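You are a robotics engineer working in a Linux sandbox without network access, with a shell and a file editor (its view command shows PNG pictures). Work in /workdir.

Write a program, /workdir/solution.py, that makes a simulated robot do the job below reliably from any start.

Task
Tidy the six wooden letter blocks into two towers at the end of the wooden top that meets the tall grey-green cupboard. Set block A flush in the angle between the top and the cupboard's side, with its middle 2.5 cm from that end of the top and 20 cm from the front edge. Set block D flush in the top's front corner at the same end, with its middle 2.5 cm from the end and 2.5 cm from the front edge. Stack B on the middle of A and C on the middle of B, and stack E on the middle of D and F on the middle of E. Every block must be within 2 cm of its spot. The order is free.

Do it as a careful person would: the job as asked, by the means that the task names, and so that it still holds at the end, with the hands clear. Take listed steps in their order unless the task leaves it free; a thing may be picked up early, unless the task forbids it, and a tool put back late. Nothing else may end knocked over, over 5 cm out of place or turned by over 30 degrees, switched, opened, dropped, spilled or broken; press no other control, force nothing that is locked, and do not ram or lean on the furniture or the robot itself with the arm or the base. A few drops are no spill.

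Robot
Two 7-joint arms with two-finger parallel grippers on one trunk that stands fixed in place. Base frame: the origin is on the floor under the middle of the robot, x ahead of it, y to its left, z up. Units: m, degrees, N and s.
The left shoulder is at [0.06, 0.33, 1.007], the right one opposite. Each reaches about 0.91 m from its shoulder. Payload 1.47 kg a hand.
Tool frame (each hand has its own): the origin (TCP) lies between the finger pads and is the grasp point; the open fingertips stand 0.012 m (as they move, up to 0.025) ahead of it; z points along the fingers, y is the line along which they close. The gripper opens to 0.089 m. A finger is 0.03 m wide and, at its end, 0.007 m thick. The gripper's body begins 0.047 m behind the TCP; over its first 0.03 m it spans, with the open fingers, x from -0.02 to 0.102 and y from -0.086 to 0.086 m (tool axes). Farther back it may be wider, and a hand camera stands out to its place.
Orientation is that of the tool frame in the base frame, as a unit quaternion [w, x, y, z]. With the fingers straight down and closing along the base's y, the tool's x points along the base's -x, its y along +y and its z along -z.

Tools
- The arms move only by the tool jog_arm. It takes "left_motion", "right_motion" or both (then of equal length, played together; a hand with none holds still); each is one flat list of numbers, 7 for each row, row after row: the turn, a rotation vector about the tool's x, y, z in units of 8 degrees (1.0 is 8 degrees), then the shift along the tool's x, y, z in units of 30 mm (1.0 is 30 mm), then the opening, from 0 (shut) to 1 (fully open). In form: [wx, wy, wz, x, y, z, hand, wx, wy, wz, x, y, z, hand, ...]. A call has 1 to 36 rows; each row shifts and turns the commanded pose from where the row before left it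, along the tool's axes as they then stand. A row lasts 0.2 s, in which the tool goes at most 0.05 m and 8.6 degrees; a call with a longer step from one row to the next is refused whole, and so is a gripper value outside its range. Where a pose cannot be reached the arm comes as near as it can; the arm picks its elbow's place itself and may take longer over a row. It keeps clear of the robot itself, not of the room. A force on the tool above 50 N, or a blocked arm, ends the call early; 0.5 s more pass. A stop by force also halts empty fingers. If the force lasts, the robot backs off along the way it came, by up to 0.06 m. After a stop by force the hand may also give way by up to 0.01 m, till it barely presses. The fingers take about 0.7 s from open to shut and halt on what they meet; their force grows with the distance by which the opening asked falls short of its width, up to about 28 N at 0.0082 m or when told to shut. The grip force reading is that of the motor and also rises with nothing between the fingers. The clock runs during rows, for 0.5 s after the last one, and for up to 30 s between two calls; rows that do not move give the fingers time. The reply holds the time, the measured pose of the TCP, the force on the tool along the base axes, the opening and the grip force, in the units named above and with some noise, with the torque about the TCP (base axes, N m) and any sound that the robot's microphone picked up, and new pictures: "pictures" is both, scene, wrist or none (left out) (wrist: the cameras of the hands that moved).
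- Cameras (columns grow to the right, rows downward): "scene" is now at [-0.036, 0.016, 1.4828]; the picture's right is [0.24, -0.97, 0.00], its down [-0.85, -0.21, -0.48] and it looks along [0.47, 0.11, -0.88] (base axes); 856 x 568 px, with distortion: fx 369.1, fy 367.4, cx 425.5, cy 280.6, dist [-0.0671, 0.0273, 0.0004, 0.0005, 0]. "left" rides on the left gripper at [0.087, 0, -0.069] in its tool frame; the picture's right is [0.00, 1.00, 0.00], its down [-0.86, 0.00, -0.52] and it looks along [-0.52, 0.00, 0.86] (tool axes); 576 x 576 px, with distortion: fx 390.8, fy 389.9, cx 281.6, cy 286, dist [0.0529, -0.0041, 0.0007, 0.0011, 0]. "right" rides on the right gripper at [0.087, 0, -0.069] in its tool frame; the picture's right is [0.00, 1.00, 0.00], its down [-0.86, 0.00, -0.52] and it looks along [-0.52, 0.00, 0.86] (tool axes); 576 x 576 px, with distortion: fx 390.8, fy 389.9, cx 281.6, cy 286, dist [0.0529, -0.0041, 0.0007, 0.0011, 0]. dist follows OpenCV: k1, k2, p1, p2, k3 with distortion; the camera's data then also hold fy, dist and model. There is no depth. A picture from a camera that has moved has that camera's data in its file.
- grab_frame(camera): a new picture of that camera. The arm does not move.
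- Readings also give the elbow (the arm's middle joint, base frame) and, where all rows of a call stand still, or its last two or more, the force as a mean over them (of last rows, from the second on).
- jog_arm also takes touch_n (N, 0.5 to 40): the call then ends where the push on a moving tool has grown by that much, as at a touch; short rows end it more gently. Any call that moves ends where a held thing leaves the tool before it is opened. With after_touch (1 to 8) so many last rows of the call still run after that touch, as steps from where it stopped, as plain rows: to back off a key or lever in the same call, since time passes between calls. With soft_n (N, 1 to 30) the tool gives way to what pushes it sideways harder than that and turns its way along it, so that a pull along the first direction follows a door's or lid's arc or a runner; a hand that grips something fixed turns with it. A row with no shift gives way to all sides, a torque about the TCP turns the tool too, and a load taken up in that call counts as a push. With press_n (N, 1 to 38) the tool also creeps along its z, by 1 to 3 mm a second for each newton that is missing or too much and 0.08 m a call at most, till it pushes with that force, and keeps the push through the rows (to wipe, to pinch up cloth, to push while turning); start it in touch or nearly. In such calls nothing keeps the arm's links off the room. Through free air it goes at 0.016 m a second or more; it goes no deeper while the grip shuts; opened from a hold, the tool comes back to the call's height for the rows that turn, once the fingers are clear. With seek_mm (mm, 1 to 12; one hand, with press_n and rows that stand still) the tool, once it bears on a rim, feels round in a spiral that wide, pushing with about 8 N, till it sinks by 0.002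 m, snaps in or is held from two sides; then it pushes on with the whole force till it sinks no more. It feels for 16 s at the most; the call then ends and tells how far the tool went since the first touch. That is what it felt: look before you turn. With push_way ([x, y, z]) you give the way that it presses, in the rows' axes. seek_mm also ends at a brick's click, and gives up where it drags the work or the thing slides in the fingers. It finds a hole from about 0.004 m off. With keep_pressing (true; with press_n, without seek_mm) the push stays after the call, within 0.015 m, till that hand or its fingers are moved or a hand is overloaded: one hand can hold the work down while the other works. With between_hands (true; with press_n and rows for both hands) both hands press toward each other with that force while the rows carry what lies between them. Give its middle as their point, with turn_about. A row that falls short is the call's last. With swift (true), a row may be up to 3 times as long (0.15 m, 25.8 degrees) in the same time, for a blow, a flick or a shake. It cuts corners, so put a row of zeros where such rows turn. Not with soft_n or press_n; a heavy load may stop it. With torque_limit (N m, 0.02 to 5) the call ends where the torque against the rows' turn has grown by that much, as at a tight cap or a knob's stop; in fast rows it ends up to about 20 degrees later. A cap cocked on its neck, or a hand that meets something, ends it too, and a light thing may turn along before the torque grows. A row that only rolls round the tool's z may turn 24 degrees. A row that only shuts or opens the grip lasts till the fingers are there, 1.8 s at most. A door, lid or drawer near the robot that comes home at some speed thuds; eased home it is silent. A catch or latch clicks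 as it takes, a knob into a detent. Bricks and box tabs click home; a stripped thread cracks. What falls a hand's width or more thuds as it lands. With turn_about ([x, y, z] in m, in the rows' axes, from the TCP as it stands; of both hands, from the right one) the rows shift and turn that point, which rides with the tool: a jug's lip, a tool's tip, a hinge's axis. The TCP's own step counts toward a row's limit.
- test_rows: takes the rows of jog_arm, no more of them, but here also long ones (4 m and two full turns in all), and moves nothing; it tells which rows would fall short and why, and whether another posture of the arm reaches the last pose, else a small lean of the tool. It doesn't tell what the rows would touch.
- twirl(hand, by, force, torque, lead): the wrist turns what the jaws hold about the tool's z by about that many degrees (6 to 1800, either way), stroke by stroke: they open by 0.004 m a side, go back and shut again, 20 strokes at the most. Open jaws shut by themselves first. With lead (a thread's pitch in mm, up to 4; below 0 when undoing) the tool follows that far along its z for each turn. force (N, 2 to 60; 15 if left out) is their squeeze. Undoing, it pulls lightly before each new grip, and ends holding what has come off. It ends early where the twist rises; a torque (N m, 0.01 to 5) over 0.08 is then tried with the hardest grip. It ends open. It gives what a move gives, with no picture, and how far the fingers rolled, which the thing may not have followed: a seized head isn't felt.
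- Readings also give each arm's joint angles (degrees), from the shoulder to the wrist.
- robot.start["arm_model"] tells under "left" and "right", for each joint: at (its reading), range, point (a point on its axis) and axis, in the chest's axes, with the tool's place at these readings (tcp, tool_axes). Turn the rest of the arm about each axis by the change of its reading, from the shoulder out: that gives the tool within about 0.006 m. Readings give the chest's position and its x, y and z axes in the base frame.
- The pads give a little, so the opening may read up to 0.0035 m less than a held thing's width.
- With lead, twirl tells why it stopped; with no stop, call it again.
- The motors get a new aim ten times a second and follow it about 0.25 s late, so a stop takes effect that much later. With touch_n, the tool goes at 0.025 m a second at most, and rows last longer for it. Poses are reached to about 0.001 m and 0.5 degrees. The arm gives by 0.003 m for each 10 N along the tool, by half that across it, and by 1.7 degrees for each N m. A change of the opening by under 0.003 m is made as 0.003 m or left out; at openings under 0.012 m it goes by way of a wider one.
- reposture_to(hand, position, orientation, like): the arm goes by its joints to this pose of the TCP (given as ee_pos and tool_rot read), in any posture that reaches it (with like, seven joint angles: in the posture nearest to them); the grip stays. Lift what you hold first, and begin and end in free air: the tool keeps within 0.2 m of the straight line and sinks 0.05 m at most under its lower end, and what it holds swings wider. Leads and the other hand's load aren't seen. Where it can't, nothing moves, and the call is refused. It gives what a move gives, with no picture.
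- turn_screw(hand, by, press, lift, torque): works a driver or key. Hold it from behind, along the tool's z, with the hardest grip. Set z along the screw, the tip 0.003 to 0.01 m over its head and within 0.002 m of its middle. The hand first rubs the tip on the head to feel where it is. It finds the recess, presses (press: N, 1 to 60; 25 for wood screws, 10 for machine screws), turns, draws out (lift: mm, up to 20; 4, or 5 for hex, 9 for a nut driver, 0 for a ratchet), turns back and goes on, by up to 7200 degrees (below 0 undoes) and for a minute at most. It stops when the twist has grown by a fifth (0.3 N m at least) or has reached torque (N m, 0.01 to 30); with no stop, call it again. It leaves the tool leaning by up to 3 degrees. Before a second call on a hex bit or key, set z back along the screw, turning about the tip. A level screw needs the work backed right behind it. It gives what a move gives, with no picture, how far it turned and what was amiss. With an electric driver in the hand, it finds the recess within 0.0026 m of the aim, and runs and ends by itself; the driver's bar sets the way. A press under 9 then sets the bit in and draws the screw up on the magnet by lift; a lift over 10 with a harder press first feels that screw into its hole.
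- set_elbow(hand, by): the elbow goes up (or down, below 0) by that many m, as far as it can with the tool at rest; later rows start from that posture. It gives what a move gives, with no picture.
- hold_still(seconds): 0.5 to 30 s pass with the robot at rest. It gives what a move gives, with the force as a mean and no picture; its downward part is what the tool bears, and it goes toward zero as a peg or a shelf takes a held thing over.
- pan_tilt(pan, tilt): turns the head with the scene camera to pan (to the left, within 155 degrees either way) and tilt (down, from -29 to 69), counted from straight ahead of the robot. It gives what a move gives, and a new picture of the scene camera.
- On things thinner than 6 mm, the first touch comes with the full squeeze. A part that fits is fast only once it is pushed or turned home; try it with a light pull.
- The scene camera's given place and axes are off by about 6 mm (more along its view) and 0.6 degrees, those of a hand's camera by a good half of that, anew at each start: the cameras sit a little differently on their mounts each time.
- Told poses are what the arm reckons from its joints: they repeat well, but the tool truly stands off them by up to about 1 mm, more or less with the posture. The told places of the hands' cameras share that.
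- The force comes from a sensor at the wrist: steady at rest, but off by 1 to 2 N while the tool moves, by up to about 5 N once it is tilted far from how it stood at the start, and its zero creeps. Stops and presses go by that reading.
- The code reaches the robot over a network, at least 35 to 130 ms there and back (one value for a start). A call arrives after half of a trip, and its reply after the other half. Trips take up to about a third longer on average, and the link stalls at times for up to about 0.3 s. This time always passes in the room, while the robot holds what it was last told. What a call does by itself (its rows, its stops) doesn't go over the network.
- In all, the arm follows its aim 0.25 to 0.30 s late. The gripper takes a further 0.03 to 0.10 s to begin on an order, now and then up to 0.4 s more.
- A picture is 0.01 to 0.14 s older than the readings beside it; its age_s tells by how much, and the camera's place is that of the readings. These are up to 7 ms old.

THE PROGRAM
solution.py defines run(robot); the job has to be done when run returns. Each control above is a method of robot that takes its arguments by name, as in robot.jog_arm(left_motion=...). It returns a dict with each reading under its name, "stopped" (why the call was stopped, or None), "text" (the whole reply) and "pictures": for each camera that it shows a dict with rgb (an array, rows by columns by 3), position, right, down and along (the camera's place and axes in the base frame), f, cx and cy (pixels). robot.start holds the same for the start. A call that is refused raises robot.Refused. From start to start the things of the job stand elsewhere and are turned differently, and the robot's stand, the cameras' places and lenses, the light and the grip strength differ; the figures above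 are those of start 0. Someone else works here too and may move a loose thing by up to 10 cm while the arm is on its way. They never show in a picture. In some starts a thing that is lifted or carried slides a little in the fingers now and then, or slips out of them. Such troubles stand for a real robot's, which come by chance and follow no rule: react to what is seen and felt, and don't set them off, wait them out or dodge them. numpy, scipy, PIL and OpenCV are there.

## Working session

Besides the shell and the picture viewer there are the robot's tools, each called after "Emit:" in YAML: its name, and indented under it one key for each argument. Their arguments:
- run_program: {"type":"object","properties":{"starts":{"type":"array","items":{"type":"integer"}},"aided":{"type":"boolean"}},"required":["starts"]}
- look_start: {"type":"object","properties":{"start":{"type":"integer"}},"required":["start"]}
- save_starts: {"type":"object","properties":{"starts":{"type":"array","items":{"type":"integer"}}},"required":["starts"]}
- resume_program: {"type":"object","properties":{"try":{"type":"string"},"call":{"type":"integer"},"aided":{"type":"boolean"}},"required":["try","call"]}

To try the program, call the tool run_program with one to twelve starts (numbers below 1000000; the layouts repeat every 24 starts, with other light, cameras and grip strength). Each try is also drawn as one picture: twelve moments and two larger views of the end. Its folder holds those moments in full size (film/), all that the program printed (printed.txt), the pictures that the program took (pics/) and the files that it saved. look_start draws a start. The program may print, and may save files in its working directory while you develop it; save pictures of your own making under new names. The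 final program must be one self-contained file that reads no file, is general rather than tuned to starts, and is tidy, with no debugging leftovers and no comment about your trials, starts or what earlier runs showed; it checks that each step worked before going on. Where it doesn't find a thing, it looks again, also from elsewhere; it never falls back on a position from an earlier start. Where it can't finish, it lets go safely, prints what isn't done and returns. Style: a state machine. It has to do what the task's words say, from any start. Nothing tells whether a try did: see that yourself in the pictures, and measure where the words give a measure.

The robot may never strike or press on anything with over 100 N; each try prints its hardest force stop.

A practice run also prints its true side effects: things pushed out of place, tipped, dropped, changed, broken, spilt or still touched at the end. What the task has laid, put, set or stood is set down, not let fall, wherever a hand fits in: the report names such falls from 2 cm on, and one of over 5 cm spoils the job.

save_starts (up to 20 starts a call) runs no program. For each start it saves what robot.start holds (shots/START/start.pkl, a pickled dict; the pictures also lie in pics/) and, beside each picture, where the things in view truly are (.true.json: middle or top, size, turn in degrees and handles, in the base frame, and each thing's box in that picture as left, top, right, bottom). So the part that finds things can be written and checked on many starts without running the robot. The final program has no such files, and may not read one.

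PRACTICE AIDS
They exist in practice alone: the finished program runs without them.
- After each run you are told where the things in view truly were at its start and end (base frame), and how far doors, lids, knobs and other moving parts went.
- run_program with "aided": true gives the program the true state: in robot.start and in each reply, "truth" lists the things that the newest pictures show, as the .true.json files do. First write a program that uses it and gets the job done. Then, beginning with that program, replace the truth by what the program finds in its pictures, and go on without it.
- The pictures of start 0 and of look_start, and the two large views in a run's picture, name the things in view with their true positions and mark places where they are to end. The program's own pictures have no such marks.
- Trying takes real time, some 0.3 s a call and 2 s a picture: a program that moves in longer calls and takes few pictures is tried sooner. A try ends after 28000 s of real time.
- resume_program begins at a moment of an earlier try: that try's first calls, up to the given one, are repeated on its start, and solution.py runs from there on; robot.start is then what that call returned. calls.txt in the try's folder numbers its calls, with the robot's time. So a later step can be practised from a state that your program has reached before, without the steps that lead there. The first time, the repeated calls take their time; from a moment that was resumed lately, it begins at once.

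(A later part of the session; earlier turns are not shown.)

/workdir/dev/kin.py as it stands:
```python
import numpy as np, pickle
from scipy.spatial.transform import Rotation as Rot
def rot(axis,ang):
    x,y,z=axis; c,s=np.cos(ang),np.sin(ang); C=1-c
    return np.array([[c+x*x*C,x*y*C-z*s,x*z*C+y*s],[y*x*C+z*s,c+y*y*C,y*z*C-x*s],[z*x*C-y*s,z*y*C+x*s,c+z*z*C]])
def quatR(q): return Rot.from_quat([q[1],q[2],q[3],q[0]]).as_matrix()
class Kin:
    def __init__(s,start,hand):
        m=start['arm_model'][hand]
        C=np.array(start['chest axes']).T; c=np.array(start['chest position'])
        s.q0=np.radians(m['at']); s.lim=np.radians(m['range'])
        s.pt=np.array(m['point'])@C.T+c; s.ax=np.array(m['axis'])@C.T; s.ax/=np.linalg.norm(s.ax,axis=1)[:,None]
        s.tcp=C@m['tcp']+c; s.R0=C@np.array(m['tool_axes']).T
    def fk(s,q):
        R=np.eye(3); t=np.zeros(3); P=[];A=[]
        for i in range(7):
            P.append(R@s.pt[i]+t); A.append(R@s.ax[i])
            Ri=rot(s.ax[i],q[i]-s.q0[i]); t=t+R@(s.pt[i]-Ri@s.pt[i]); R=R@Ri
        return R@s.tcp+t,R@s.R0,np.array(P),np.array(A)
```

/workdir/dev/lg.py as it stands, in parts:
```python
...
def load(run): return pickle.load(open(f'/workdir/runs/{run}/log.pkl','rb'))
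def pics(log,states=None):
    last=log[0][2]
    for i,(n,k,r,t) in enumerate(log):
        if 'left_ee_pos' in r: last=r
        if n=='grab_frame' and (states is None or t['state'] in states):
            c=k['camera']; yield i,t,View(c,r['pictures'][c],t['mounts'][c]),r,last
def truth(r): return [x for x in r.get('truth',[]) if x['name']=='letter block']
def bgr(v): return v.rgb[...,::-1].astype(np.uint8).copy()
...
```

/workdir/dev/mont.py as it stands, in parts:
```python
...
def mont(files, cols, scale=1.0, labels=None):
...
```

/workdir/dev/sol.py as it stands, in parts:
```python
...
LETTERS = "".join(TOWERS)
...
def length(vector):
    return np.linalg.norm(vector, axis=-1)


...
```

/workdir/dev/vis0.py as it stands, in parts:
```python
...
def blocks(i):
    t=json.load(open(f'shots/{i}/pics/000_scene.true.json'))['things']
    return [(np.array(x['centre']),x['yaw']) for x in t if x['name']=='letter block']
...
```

Emit:
run_program:
  starts: [1,3,4,5]
  aided: true

```text
start 1: the program ran to its end; ended at 261 s after 122 calls; force stops 0; side effects: none; picture: runs/009_start1/film.png
truly, at the start (base frame, m): letter block middle [0.602, 0.294, 0.87], turned -107.0 degrees; letter block middle [0.6, 0.101, 0.87], turned 90.0 degrees; letter block middle [0.496, 0.099, 0.87], turned -170.0 degrees; letter block middle [0.48, 0.281, 0.87], turned 90.0 degrees; letter block middle [0.61, 0.191, 0.87], turned 90.0 degrees; letter block middle [0.509, 0.198, 0.87], turned 137.0 degrees; used nappy middle [0.51, 0.4, 0.877]; baby scale tare button middle [0.594, 0.53, 0.877], slid to -0.0 (shut 0.0, open 0.002); fresh nappy middle [0.5, 0.58, 0.861]; wipes warmer power button middle [0.711, 0.18, 0.87], slid to -0.0 (shut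 0.0, open 0.002); linen cupboard door middle [0.538, -0.434, 1.07], turned to 0.0 degrees (shut 0.0, open 100.0); wipes warmer lid middle [0.789, 0.11, 0.959], turned to -0.0 degrees (shut 0.0, open 105.0)
truly, at the end (base frame, m): letter block middle [0.605, -0.151, 0.87], turned 90.0 degrees; letter block middle [0.606, -0.151, 0.91], turned 90.0 degrees; letter block middle [0.606, -0.15, 0.95], turned -180.0 degrees; letter block middle [0.43, -0.15, 0.87], turned 0.0 degrees; letter block middle [0.431, -0.15, 0.91], turned 0.0 degrees; letter block middle [0.43, -0.15, 0.95], turned 90.0 degrees; linen cupboard door middle [0.538, -0.434, 1.07], turned to 0.0 degrees (shut 0.0, open 100.0); used nappy middle [0.51, 0.4, 0.877]; fresh nappy middle [0.5, 0.58, 0.861]; baby scale tare button middle [0.594, 0.53, 0.877], slid to -0.0 (shut 0.0, open 0.002)
truly, parts that move: baby scale tare button slides from 0 (shut) to 2 (open) mm: -0 at the start, -0 to -0 on the way, -0 at the end; wipes warmer power button slides from 0 (shut) to 2 (open) mm: -0 at the start, -0 to -0 on the way, -0 at the end; linen cupboard door turns from 0 (shut) to 100 (open) degrees: 0 at the start, 0 to 0 on the way, 0 at the end; wipes warmer lid turns from 0 (shut) to 105 (open) degrees: -0 at the start, -0 to -0 on the way, -0 at the end; bath thermometer power button slides from 0 (shut) to 2 (open) mm: -0 at the start, -0 to -0 on the way, -0 at the end; cleaning cupboard door turns from 0 (shut) to 100 (open) degrees: 0 at the start, 0 to 0 on the way, 0 at the end
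room [ 0.4046 -0.1742  0.8494] -0.16 0.057 ABCDEF
38 A:l l26 h-107>90 to [ 0.605 -0.15   0.869]
TOUCH [ 0.6 -0.7  0.6]
51 B:l l26 h90>90 to [ 0.606 -0.15   0.909]
SUPPORT [-0.  -0.2  0. ]
TOUCH [ 0.1 -0.1 -0.1]
63 C:l l40 h100>90 to [ 0.605 -0.151  0.949]
SUPPORT [ 0.4 -0.4  0. ]
TOUCH [0.4 0.2 0.1]
75 D:l l26 h-90>180 to [ 0.43  -0.149  0.869]
78 approach>CHOOSE
78 D:l l40 h-88>180 to [ 0.43  -0.149  0.869]
TOUCH [-0.  -0.5 -0.6]
90 E:l l26 h-90>180 to [ 0.43  -0.15   0.909]
SUPPORT [-0.3 -0.   0. ]
TOUCH [ 0.  -0.1  0.4]
102 F:l l26 h-133>180 to [ 0.431 -0.15   0.949]
104 approach>CHOOSE
104 F:l l26 h-116>180 to [ 0.431 -0.15   0.949]
SUPPORT [-0.1  0.   0. ]
TOUCH [-0.2  0.   0.1]
116 choose>REVIEW
120 review>FINISH
Both towers stand. [] {}
122 finish>END
cpu 36

start 3: the program ran to its end; ended at 461 s after 190 calls; force stops 0; side effects: none; picture: runs/009_start3/film.png
truly, at the start (base frame, m): letter block middle [0.75, 0.179, 0.87], turned 90.0 degrees; letter block middle [0.75, -0.001, 0.87], turned 90.0 degrees; letter block middle [0.638, 0.012, 0.87], turned 104.0 degrees; letter block middle [0.63, 0.179, 0.87], turned 90.0 degrees; letter block middle [0.76, 0.089, 0.87], turned 90.0 degrees; letter block middle [0.632, 0.075, 0.87], turned -165.0 degrees; used nappy middle [0.66, 0.3, 0.877]
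truly, at the end (base frame, m): letter block middle [0.756, -0.247, 0.87], turned 16.0 degrees; letter block middle [0.756, -0.248, 0.91], turned 15.0 degrees; letter block middle [0.757, -0.248, 0.95], turned 20.0 degrees; letter block middle [0.581, -0.246, 0.87], turned 0.0 degrees; letter block middle [0.582, -0.245, 0.91], turned 90.0 degrees; letter block middle [0.581, -0.246, 0.95], turned 90.0 degrees; linen cupboard door middle [0.688, -0.534, 1.07], turned to 0.0 degrees (shut 0.0, open 100.0); fresh nappy middle [0.65, 0.48, 0.861]
truly, parts that move: linen cupboard door turns from 0 (shut) to 100 (open) degrees: 0 at the start, 0 to 0 on the way, 0 at the end; wipes warmer power button slides from 0 (shut) to 2 (open) mm: -0 at the start, -0 to -0 on the way, -0 at the end; wipes warmer lid turns from 0 (shut) to 105 (open) degrees: -0 at the start, -0 to -0 on the way, -0 at the end; baby scale tare button slides from 0 (shut) to 2 (open) mm: -0 at the start, -0 to -0 on the way, -0 at the end; bath thermometer power button slides from 0 (shut) to 2 (open) mm: -0 at the start, -0 to -0 on the way, -0 at the end; top care drawer slides from 0 (shut) to 376 (open) mm: 0 at the start, 0 to 0 on the way, 0 at the end; cleaning cupboard door turns from 0 (shut) to 100 (open) degrees: 0 at the start, 0 to 0 on the way, 0 at the end
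room [ 0.5556 -0.2724  0.8498] -0.08 0.092 ABCDEF
38 A:l l-38 h0>-22 to [ 0.746 -0.143  0.87 ]
TOUCH [ 0.3 -0.2 -0.1]
50 A:r l40 h158>106 to [ 0.756 -0.247  0.87 ]
TOUCH [0.4 0.3 0.8]
64 B:r l-26 h0>0 to [ 0.746 -0.113  0.87 ]
TOUCH [ 1.1  0.7 -0.1]
76 B:r l40 h180>106 to [ 0.756 -0.247  0.91 ]
SUPPORT [ 0.2 -0.1  0. ]
TOUCH [-0.1  0.2  0.8]
88 C:r l40 h-76>110 to [ 0.757 -0.246  0.95 ]
91 approach>SEARCH
93 search>CHOOSE
93 C:r l0 h103>90 to [ 0.686 -0.143  0.87 ]
TOUCH [ 0.2  0.7 -0.3]
106 C:r l40 h180>110 to [ 0.757 -0.246  0.95 ]
SUPPORT [-0.4  0.8  0. ]
TOUCH [1.  0.3 0.5]
118 D:r l-38 h90>0 to [ 0.581 -0.247  0.87 ]
TOUCH [ 0.4 -0.3  0.7]
130 E:r l-38 h0>0 to [ 0.581 -0.248  0.91 ]
SUPPORT None
137 set_down>PUT_AWAY
137 put_away>CARRY
TOUCH [-0.2  0.1 -0.2]
144 choose>SEARCH
148 search>CHOOSE
148 D:r l13 h90>90 to [ 0.581 -0.247  0.87 ]
TOUCH [ 0.1 -0.1  0.7]
160 E:r l0 h-180>180 to [ 0.58  -0.246  0.91 ]
SUPPORT [0.1 0.3 0. ]
TOUCH [1.1 0.9 0.4]
172 F:r l13 h-165>90 to [ 0.582 -0.246  0.95 ]
SUPPORT [-0.1 -0.2  0. ]
TOUCH [-0.  -0.2  0.3]
184 choose>REVIEW
188 review>FINISH
Both towers stand. [] {}
190 finish>END
cpu 95

start 4: the program ran to its end; ended at 336 s after 144 calls; force stops 0; side effects: none; picture: runs/009_start4/film.png
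truly, at the start (base frame, m): letter block middle [0.562, 0.304, 0.87], turned 83.0 degrees; letter block middle [0.55, 0.115, 0.87], turned 90.0 degrees; letter block middle [0.43, 0.115, 0.87], turned 90.0 degrees; letter block middle [0.43, 0.295, 0.87], turned 90.0 degrees; letter block middle [0.567, 0.214, 0.87], turned 37.0 degrees; letter block middle [0.44, 0.205, 0.87], turned 90.0 degrees; used nappy middle [0.46, 0.4, 0.877]; baby scale tare button middle [0.544, 0.53, 0.877], slid to -0.0 (shut 0.0, open 0.002); fresh nappy middle [0.45, 0.58, 0.861]; wipes warmer power button middle [0.661, 0.18, 0.87], slid to -0.0 (shut 0.0, open 0.002); wipes warmer lid middle [0.739, 0.11, 0.959], turned to -0.0 degrees (shut 0.0, open 105.0); linen cupboard door middle [0.488, -0.434, 1.07], turned to 0.0 degrees (shut 0.0, open 100.0); wipes warmer middle [0.737, 0.11, 0.901], turned -90.0 degrees
truly, at the end (base frame, m): letter block middle [0.556, -0.145, 0.87], turned -90.0 degrees; letter block middle [0.557, -0.146, 0.91], turned -90.0 degrees; letter block middle [0.557, -0.144, 0.95], turned 90.0 degrees; letter block middle [0.381, -0.146, 0.87], turned 0.0 degrees; letter block middle [0.381, -0.146, 0.91], turned 0.0 degrees; letter block middle [0.381, -0.146, 0.95], turned 90.0 degrees; linen cupboard door middle [0.488, -0.434, 1.07], turned to 0.0 degrees (shut 0.0, open 100.0); folded bath towel middle [0.674, -0.332, 1.032], turned -90.0 degrees; folded bath towel middle [0.677, -0.329, 0.97], turned -89.0 degrees; wipes warmer lid middle [0.739, 0.11, 0.959], turned to -0.0 degrees (shut 0.0, open 105.0); folded bath towel middle [0.677, -0.333, 0.908], turned -91.0 degrees
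truly, parts that move: baby scale tare button slides from 0 (shut) to 2 (open) mm: -0 at the start, -0 to -0 on the way, -0 at the end; wipes warmer power button slides from 0 (shut) to 2 (open) mm: -0 at the start, -0 to -0 on the way, -0 at the end; wipes warmer lid turns from 0 (shut) to 105 (open) degrees: -0 at the start, -0 to -0 on the way, -0 at the end; linen cupboard door turns from 0 (shut) to 100 (open) degrees: 0 at the start, 0 to 0 on the way, 0 at the end; bath thermometer power button slides from 0 (shut) to 2 (open) mm: -0 at the start, -0 to -0 on the way, -0 at the end; top care drawer slides from 0 (shut) to 376 (open) mm: 0 at the start, 0 to 0 on the way, 0 at the end; cleaning cupboard door turns from 0 (shut) to 100 (open) degrees: 0 at the start, 0 to 0 on the way, 0 at the end
room [ 0.3558 -0.1721  0.8501] -0.1 0.12 ABCDEF
38 A:l l26 h-97>90 to [ 0.556 -0.147  0.87 ]
TOUCH [0.2 0.1 0.5]
50 B:l l26 h-91>90 to [ 0.556 -0.146  0.91 ]
SUPPORT [-0.  -0.6  0. ]
TOUCH [ 0.5 -0.1  0.5]
64 C:l l33 h0>90 to [ 0.556 -0.147  0.95 ]
66 approach>SEARCH
70 search>CHOOSE
70 C:l l26 h0>90 to [ 0.556 -0.147  0.95 ]
72 approach>SEARCH
76 search>CHOOSE
76 C:l l40 h0>90 to [ 0.556 -0.147  0.95 ]
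78 approach>SEARCH
82 search>CHOOSE
82 C:l l26 h90>90 to [ 0.556 -0.147  0.95 ]
89 grasp>CHOOSE
89 choose>SEARCH
91 search>CHOOSE
91 C:l l26 h85>90 to [ 0.556 -0.147  0.95 ]
SUPPORT [0.3 0.1 0. ]
TOUCH [ 0.4 -0.3  0.4]
103 D:l l0 h-90>180 to [ 0.381 -0.147  0.87 ]
TOUCH [0.3 0.3 0.1]
115 E:l l0 h127>90 to [ 0.381 -0.147  0.91 ]
SUPPORT [-0.7 -0.7  0. ]
TOUCH [ 0.4 -0.1 -0.4]
128 F:l l0 h90>90 to [ 0.38  -0.147  0.95 ]
SUPPORT [ 0.2 -0.   0. ]
TOUCH [ 0.1 -0.1 -0.4]
140 choose>REVIEW
144 review>FINISH
Both towers stand. [] {}
144 finish>END
cpu 59

start 5: the program ran to its end; ended at 428 s after 180 calls; force stops 0; side effects: none; picture: runs/009_start5/film.png
truly, at the start (base frame, m): letter block middle [0.612, 0.288, 0.87], turned -88.0 degrees; letter block middle [0.598, 0.124, 0.87], turned 105.0 degrees; letter block middle [0.477, 0.124, 0.87], turned 167.0 degrees; letter block middle [0.48, 0.29, 0.87], turned 90.0 degrees; letter block middle [0.61, 0.2, 0.87], turned 90.0 degrees; letter block middle [0.497, 0.218, 0.87], turned 172.0 degrees; used nappy middle [0.51, 0.4, 0.877]; wipes warmer lid middle [0.789, 0.11, 0.959], turned to -0.0 degrees (shut 0.0, open 105.0); linen cupboard door middle [0.538, -0.434, 1.07], turned to 0.0 degrees (shut 0.0, open 100.0); wipes warmer power button middle [0.711, 0.18, 0.87], slid to -0.0 (shut 0.0, open 0.002); wipes warmer middle [0.788, 0.11, 0.901], turned -90.0 degrees
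truly, at the end (base frame, m): letter block middle [0.71, 0.27, 0.87], turned -85.0 degrees; weighing top top [0.53, 0.38, 0.85], turned 90.0 degrees; letter block middle [0.598, 0.124, 0.87], turned 105.0 degrees; letter block middle [0.477, 0.124, 0.87], turned 167.0 degrees; letter block middle [0.432, -0.15, 0.87], turned 90.0 degrees; letter block middle [0.595, 0.296, 0.87], turned 84.0 degrees; letter block middle [0.497, 0.218, 0.87], turned 172.0 degrees; linen cupboard door middle [0.538, -0.434, 1.07], turned to 0.0 degrees (shut 0.0, open 100.0); used nappy middle [0.51, 0.4, 0.877]; fresh nappy middle [0.5, 0.58, 0.861]; baby scale tare button middle [0.594, 0.53, 0.877], slid to -0.0 (shut 0.0, open 0.002)
truly, parts that move: wipes warmer lid turns from 0 (shut) to 105 (open) degrees: -0 at the start, -0 to -0 on the way, -0 at the end; linen cupboard door turns from 0 (shut) to 100 (open) degrees: 0 at the start, 0 to 0 on the way, 0 at the end; wipes warmer power button slides from 0 (shut) to 2 (open) mm: -0 at the start, -0 to -0 on the way, -0 at the end; bath thermometer power button slides from 0 (shut) to 2 (open) mm: -0 at the start, -0 to -0 on the way, -0 at the end; baby scale tare button slides from 0 (shut) to 2 (open) mm: -0 at the start, -0 to -0 on the way, -0 at the end; top care drawer slides from 0 (shut) to 376 (open) mm: 0 at the start, 0 to 0 on the way, 0 at the end
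room [ 0.4063 -0.1752  0.8486] -0.0 0.052 ABCDEF
38 A:l l26 h-88>90 to [ 0.606 -0.15   0.869]
40 approach>CHOOSE
40 E:l l0 h-90>-90 to [0.596 0.225 0.869]
TOUCH [0.7 0.5 0.2]
52 E:l l0 h-90>-90 to [0.596 0.225 0.869]
TOUCH [0.3 0.2 0.7]
64 E:l l0 h-90>-90 to [0.596 0.225 0.869]
TOUCH [-0.  -0.3 -0.4]
76 E:l l0 h-90>-90 to [0.596 0.225 0.869]
TOUCH [ 0.4 -0.3  3.7]
88 E:l l0 h-90>-90 to [0.596 0.225 0.869]
TOUCH [-0.2  0.5 -0.3]
100 E:l l0 h-90>-90 to [0.596 0.225 0.869]
TOUCH [ 0.4 -0.1  1.1]
112 E:l l0 h-90>-90 to [0.596 0.225 0.869]
   [118 jog_arm t=224.4] stopped in row 7 (left hand): the held thing left the tool; the commanded pose is now the measured one
118 carry>DROPPED
121 dropped>CHOOSE
121 choose>SEARCH
161 search>CHOOSE
161 choose>CHOOSE
161 choose>CHOOSE
161 choose>CHOOSE
161 choose>CHOOSE
161 choose>CHOOSE
161 choose>CHOOSE
161 choose>CHOOSE
161 D:r l26 h-180>180 to [ 0.431 -0.15   0.869]
164 approach>CHOOSE
164 D:r l26 h-180>180 to [ 0.431 -0.15   0.869]
TOUCH [0.5 0.4 0.6]
176 choose>REVIEW
178 review>FINISH
Not done: ['A', 'B', 'C', 'E', 'F'] {'E': 'it was not found', 'A': 'it could not be brought to its spot'}
180 finish>END
cpu 105
```

```bash
cd /workdir && cat >> dev/lg.py <<'E'
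def held_truth(log):
    """for pictures with a block in hand: true offset in the tool (mm) minus nominal, and tilt"""
    for i,t,v,r,last in pics(log,('grasp','set_down')):
        m=t['move']; h=m[1]
        if not .035<last[h+'_grip_width']<.044: continue
        w,*q=last[h+'_tool_rot']; R=Rotation.from_quat([*q,w]).as_matrix(); p=np.array(last[h+'_ee_pos'])
        T=truth(r)
        if not T: continue
        x=min(T,key=lambda x:length(np.array(x['centre'])-p))
        if length(np.array(x['centre'])-p)>.04: continue
        yield i,t,v,R,p,x,((np.array(x['centre'])-p)@R-m[3])*1000
E
OMP_NUM_THREADS=1 python3 - <<'E'
import sys; sys.path.insert(0,'dev')
from lg import *
log=load('009_start5')
for i,t,v,R,p,x,d in held_truth(log): print(i,t['state'],d.round(1),x.get('tilt'),end=' | ')
print()
for i in (117,118,119,120): 
    n,k,r,t=log[i]
    if n=='jog_arm': print(i,r['left_ee_pos'],r['left_grip_width'],len(k['left_motion'])//7,r['text'][-200:] if i==118 else '')
P=list(pics(log)); print([x for i,t,v,r,_ in P if i==121 for x in truth(r)])
sel=[40,83,121,123,125,127,129,131]
cv2.imwrite('dev/m1.png',mont([bgr(v) for i,t,v,*_ in P if i in sel],4,.65,[i for i,*_ in P if i in sel]))
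E
```

```text
45 grasp [-1.7 -0.1 -1.3] 0 | 47 set_down [-1.4  0.2 -1.2] 0 | 57 grasp [-0.5  0.  -0.8] 0 | 59 set_down [-0.6 -0.3 -1.2] 0 | 69 grasp [-1.  -0.4 -1.6] 0 | 71 set_down [-0.6  0.1 -1.7] 0 | 81 grasp [-0.1 -0.7 -2.2] 0 | 83 set_down [ 0.2 -0.7  2.2] 0 | 93 grasp [ 0.5 -0.8 -1.5] 0 | 95 set_down [ 0.2 -0.4 -1.1] 0 | 105 grasp [ 0.5 -0.  -0.6] 0 | 107 set_down [ 0.9 -0.7 -0.7] 1 | 117 grasp [-1.  -0.2 -1. ] 0 | 169 grasp [ 0.3  0.9 -1.3] 0 | 171 set_down [-0.3  0.7 -0.7] 0 | 
118 [0.5963, 0.2245, 0.9435] 0.0081 7 0069]
chest axes: [[1.0, 0.0, 0.0], [0.0, 1.0, 0.0], [0.0, 0.0, 1.0]]
head pan, tilt: [0.1, 48.1]
stopped in row 7 (left hand): the held thing left the tool; the commanded pose is now the measured one
119 [0.5965, 0.2248, 0.9438] 0.06 2 
120 [0.5959, 0.2247, 1.0185] 0.06 5 
[{'name': 'letter block', 'centre': [0.71, 0.27, 0.87], 'size': [0.04, 0.04, 0.04], 'yaw': -85.0, 'tilt': 0, 'foot_top_z': [0.85, 0.89]}, {'name': 'letter block', 'centre': [0.598, 0.124, 0.87], 'size': [0.04, 0.04, 0.04], 'yaw': 105.0, 'tilt': 0, 'foot_top_z': [0.85, 0.89]}, {'name': 'letter block', 'centre': [0.477, 0.124, 0.87], 'size': [0.04, 0.04, 0.04], 'yaw': 167.0, 'tilt': 0, 'foot_top_z': [0.85, 0.89]}, {'name': 'letter block', 'centre': [0.48, 0.29, 0.87], 'size': [0.04, 0.04, 0.04], 'yaw': 90.0, 'tilt': 0, 'foot_top_z': [0.85, 0.89]}, {'name': 'letter block', 'centre': [0.595, 0.296, 0.87], 'size': [0.04, 0.04, 0.04], 'yaw': 84.0, 'tilt': 90, 'foot_top_z': [0.85, 0.89]}, {'name': 'letter block', 'centre': [0.497, 0.218, 0.87], 'size': [0.04, 0.04, 0.04], 'yaw': 172.0, 'tilt': 0, 'foot_top_z': [0.85, 0.89]}]
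```

View /workdir/dev/m1.png

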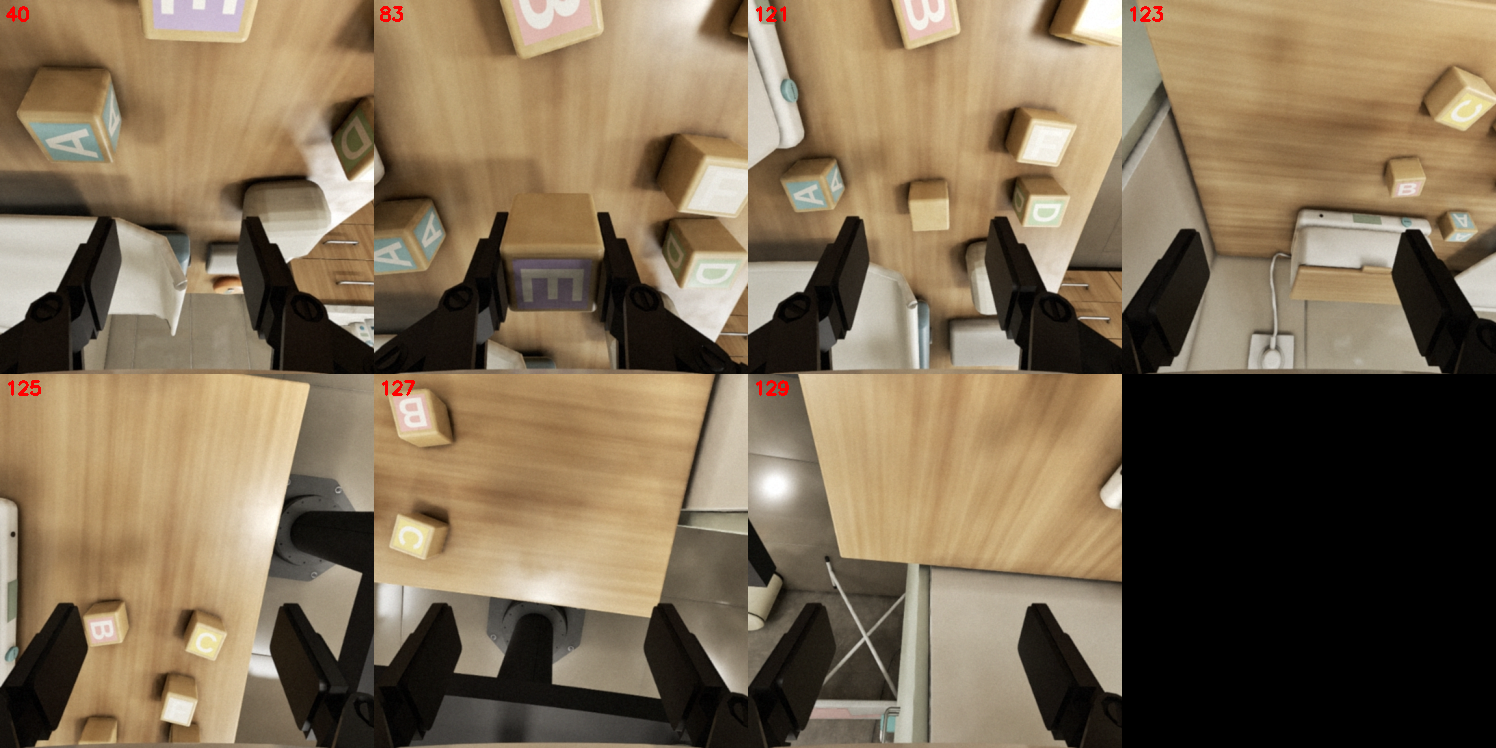

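```bash
cd /workdir && OMP_NUM_THREADS=1 python3 - <<'E'
import sys; sys.path.insert(0,'dev')
from lg import *
from vis0 import blocks
names={}
for run in ('008_start0','008_start2','009_start1','009_start3','009_start4','009_start5'):
    log=load(run); st=int(run.split('start')[1]); B=blocks(st); known=[(c,y) for c,y in B]
    for i,(n,k,r,t) in enumerate(log):
        for x in r.get('truth',[]):
            if x['name']!='letter block':
                if st in(0,4): names.setdefault(x['name'],{k:v for k,v in x.items() if k in('centre','size','top','yaw')})
                continue
            c=np.array(x['centre'])
            if t and t['move'] and c[2]<.875 and all(length(c-k[0])>.003 for k in known) and length(c-t['move'][6])>.01 and length(c-log[i-3][3]['move'][6] if log[i-3][3]['move'] else [1])>.01:
                l=t['move'][0]; o=B[LETTERS.index(l)]; print(run,i,t['state'],l,o[0],o[1],'->',c,x['yaw'],x['tilt'],round(length(c-o[0]),3))
            known.append((c,x['yaw']))
    s=[(i,d.round(0),x['tilt']) for i,t,v,R,p,x,d in held_truth(log) if length(d)>3 or x['tilt']>1]
    if s: print('  slides',s)
for n,x in names.items():
    if 'size' in x: print(n,x)
E
```

```text
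008_start0 123 grasp F [0.428 0.159 0.87 ] -123.0 -> [0.407 0.066 0.87 ] -127.0 0 0.095
008_start2 109 approach D [0.53  0.121 0.87 ] 90.0 -> [0.585 0.14  0.87 ] 93.0 0 0.058
008_start2 110 approach D [0.53  0.121 0.87 ] 90.0 -> [0.593 0.143 0.87 ] 94.0 0 0.067
  slides [(37, array([-1.,  2., -3.]), 0), (60, array([ 0., -1., -3.]), 0), (62, array([-0., -1., -3.]), 1), (75, array([ 1., -1., -4.]), 0), (77, array([ 0., -0., -3.]), 0)]
009_start1 44 carry A [0.602 0.294 0.87 ] -107.0 -> [0.478 0.289 0.87 ] 92.0 0 0.124
009_start1 45 carry A [0.602 0.294 0.87 ] -107.0 -> [0.542 0.146 0.87 ] 159.0 0 0.16
009_start1 66 grasp C [0.496 0.099 0.87 ] -170.0 -> [0.546 0.154 0.87 ] 154.0 0 0.074
009_start4 85 grasp C [0.43  0.115 0.87 ] 90.0 -> [0.508 0.07  0.87 ] 86.0 0 0.09
  slides [(96, array([ 3.,  0., -1.]), 0), (98, array([ 3.,  0., -1.]), 0)]
009_start5 39 approach A [0.612 0.288 0.87 ] -88.0 -> [0.675 0.277 0.87 ] -88.0 0 0.064
009_start5 40 approach A [0.612 0.288 0.87 ] -88.0 -> [0.686 0.275 0.87 ] -86.0 0 0.075
009_start5 41 approach E [0.61 0.2  0.87] 90.0 -> [0.71 0.27 0.87] -85.0 0 0.122
009_start5 119 dropped E [0.61 0.2  0.87] 90.0 -> [0.595 0.296 0.87 ] 84.0 90 0.097
wipes warmer {'centre': [0.737, 0.11, 0.901], 'size': [0.236, 0.151, 0.103], 'yaw': -90.0}
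bath thermometer {'centre': [0.44, 0.786, 0.862], 'size': [0.119, 0.068, 0.024], 'yaw': 90.0}
wipes warmer plug {'centre': [0.887, -0.03, 1.044], 'size': [0.035, 0.048, 0.045], 'yaw': -90.0}
weighing top {'top': [0.48, 0.38, 0.85], 'size': [1.04, 0.22], 'yaw': 90.0}
folded bath towel {'centre': [0.674, -0.332, 1.032], 'size': [0.25, 0.3, 0.062], 'yaw': -90.0}
baby scale {'centre': [0.704, 0.62, 0.901], 'size': [0.546, 0.319, 0.103], 'yaw': -90.0}
folded muslin {'centre': [0.598, -0.553, 0.933], 'size': [0.15, 0.15, 0.016], 'yaw': -90.0}
```

```bash
cd /workdir && OMP_NUM_THREADS=1 python3 - <<'E'
import sys; sys.path.insert(0,'dev')
from lg import *
log=load('009_start1')
for i in list(range(40,47))+[51,53,63,65,66,67,68,70]:
    n,k,r,t=log[i]
    print(i,t['state'],r.get('clock'),r.get('left_ee_pos'),r.get('left_wrist_force'),len(k.get('left_motion',[]))//7,[(*x['centre'][:2],x['yaw']) for x in truth(r)][2:])
E
```

```text
40 approach None None None 0 [(0.496, 0.099, -170.0), (0.48, 0.281, 90.0), (0.61, 0.191, 90.0), (0.509, 0.198, 137.0)]
41 grasp 103.1 [0.5997, 0.2867, 0.8849] [-0.3, 0.5, 0.9] 5 [(0.496, 0.099, -170.0), (0.48, 0.281, 90.0), (0.61, 0.191, 90.0), (0.509, 0.198, 137.0)]
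42 grasp 104.6 [0.6009, 0.2865, 0.8849] [-0.8, 1.0, 0.8] 2 [(0.496, 0.099, -170.0), (0.48, 0.281, 90.0), (0.61, 0.191, 90.0), (0.509, 0.198, 137.0)]
43 grasp None None None 0 [(0.496, 0.099, -170.0), (0.48, 0.281, 90.0), (0.61, 0.191, 90.0), (0.509, 0.198, 137.0)]
44 carry 110.4 [0.4749, 0.2457, 0.932] [-0.1, 0.0, -0.3] 25 [(0.496, 0.099, -170.0), (0.478, 0.289, 92.0), (0.61, 0.191, 90.0), (0.509, 0.198, 137.0)]
45 carry 116.0 [0.6045, -0.1417, 0.9133] [0.1, -0.4, -1.0] 25 [(0.496, 0.099, -170.0), (0.478, 0.289, 92.0), (0.61, 0.191, 90.0), (0.542, 0.146, 159.0)]
46 set_down None None None 0 [(0.496, 0.099, -170.0), (0.478, 0.289, 92.0), (0.61, 0.191, 90.0), (0.542, 0.146, 159.0)]
51 check None None None 0 [(0.496, 0.099, -170.0), (0.478, 0.289, 92.0), (0.61, 0.191, 90.0), (0.542, 0.146, 159.0)]
53 approach None None None 0 [(0.496, 0.099, -170.0), (0.478, 0.289, 92.0), (0.61, 0.191, 90.0), (0.542, 0.146, 159.0)]
63 check None None None 0 [(0.496, 0.099, -170.0), (0.478, 0.289, 92.0), (0.61, 0.191, 90.0), (0.542, 0.146, 159.0)]
65 approach None None None 0 [(0.496, 0.099, -170.0), (0.478, 0.289, 92.0), (0.61, 0.191, 90.0), (0.542, 0.146, 159.0)]
66 grasp 152.9 [0.4937, 0.1106, 0.8847] [0.0, -0.3, -0.2] 5 [(0.496, 0.099, -170.0), (0.478, 0.289, 92.0), (0.61, 0.191, 90.0), (0.546, 0.154, 154.0)]
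67 grasp 154.3 [0.4939, 0.1107, 0.8848] [0.0, 0.1, -0.5] 2 [(0.496, 0.099, -168.0), (0.478, 0.289, 92.0), (0.61, 0.191, 90.0), (0.546, 0.154, 154.0)]
68 grasp None None None 0 [(0.496, 0.099, -168.0), (0.478, 0.289, 92.0), (0.61, 0.191, 90.0), (0.546, 0.154, 154.0)]
70 set_down None None None 0 [(0.605, -0.15, -180.0), (0.478, 0.289, 92.0), (0.61, 0.191, 90.0), (0.546, 0.154, 154.0)]
```

```bash
cd /workdir; ls; ls dev dev/src; wc -l dev/src/*; cat dev/build.sh dev/mk.sh dev/ed.py
```

```text
__pycache__
dev
pics
runs
shots
solution.py
start0
dev:
avg.pkl
build.sh
e1.py
e2.py
e3.py
ed.py
exp_lib.py
kin.py
lg.py
m1.png
m2.png
mk.sh
mont.py
o1.txt
o2.txt
shape.py
sol.py
src
t1.py
t10.py
t2.py
t3.py
t4.py
t5.py
t6.py
t7.py
t8.py
t9.py
trace.py
vis0.py
wrap.py

dev/src:
00_head.py
10_view.py
20_letters.py
40_room.py
45_survey.py
50_arm.py
60_hands.py
70_job.py
  100 dev/src/00_head.py
   71 dev/src/10_view.py
  158 dev/src/20_letters.py
   50 dev/src/40_room.py
  137 dev/src/45_survey.py
  440 dev/src/50_arm.py
   50 dev/src/60_hands.py
  386 dev/src/70_job.py
 1392 total
#!/bin/bash
cd /workdir; cat dev/src/*.py > dev/sol.py
#!/bin/bash
cd /workdir; bash dev/build.sh; cat dev/sol.py "$@" dev/trace.py dev/wrap.py > solution.py; python3 -m py_compile solution.py
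def edit(name,*pairs):
    p='/workdir/dev/src/'+name; s=open(p).read()
    for a,b in pairs:
        if isinstance(a,tuple):
            i=s.index(a[0]); j=s.index(a[1],i) if a[1] else len(s); s=s[:i]+b+s[j:]
        else:
            assert a in s,(name,a); s=s.replace(a,b)
    open(p,'w').write(s)
```

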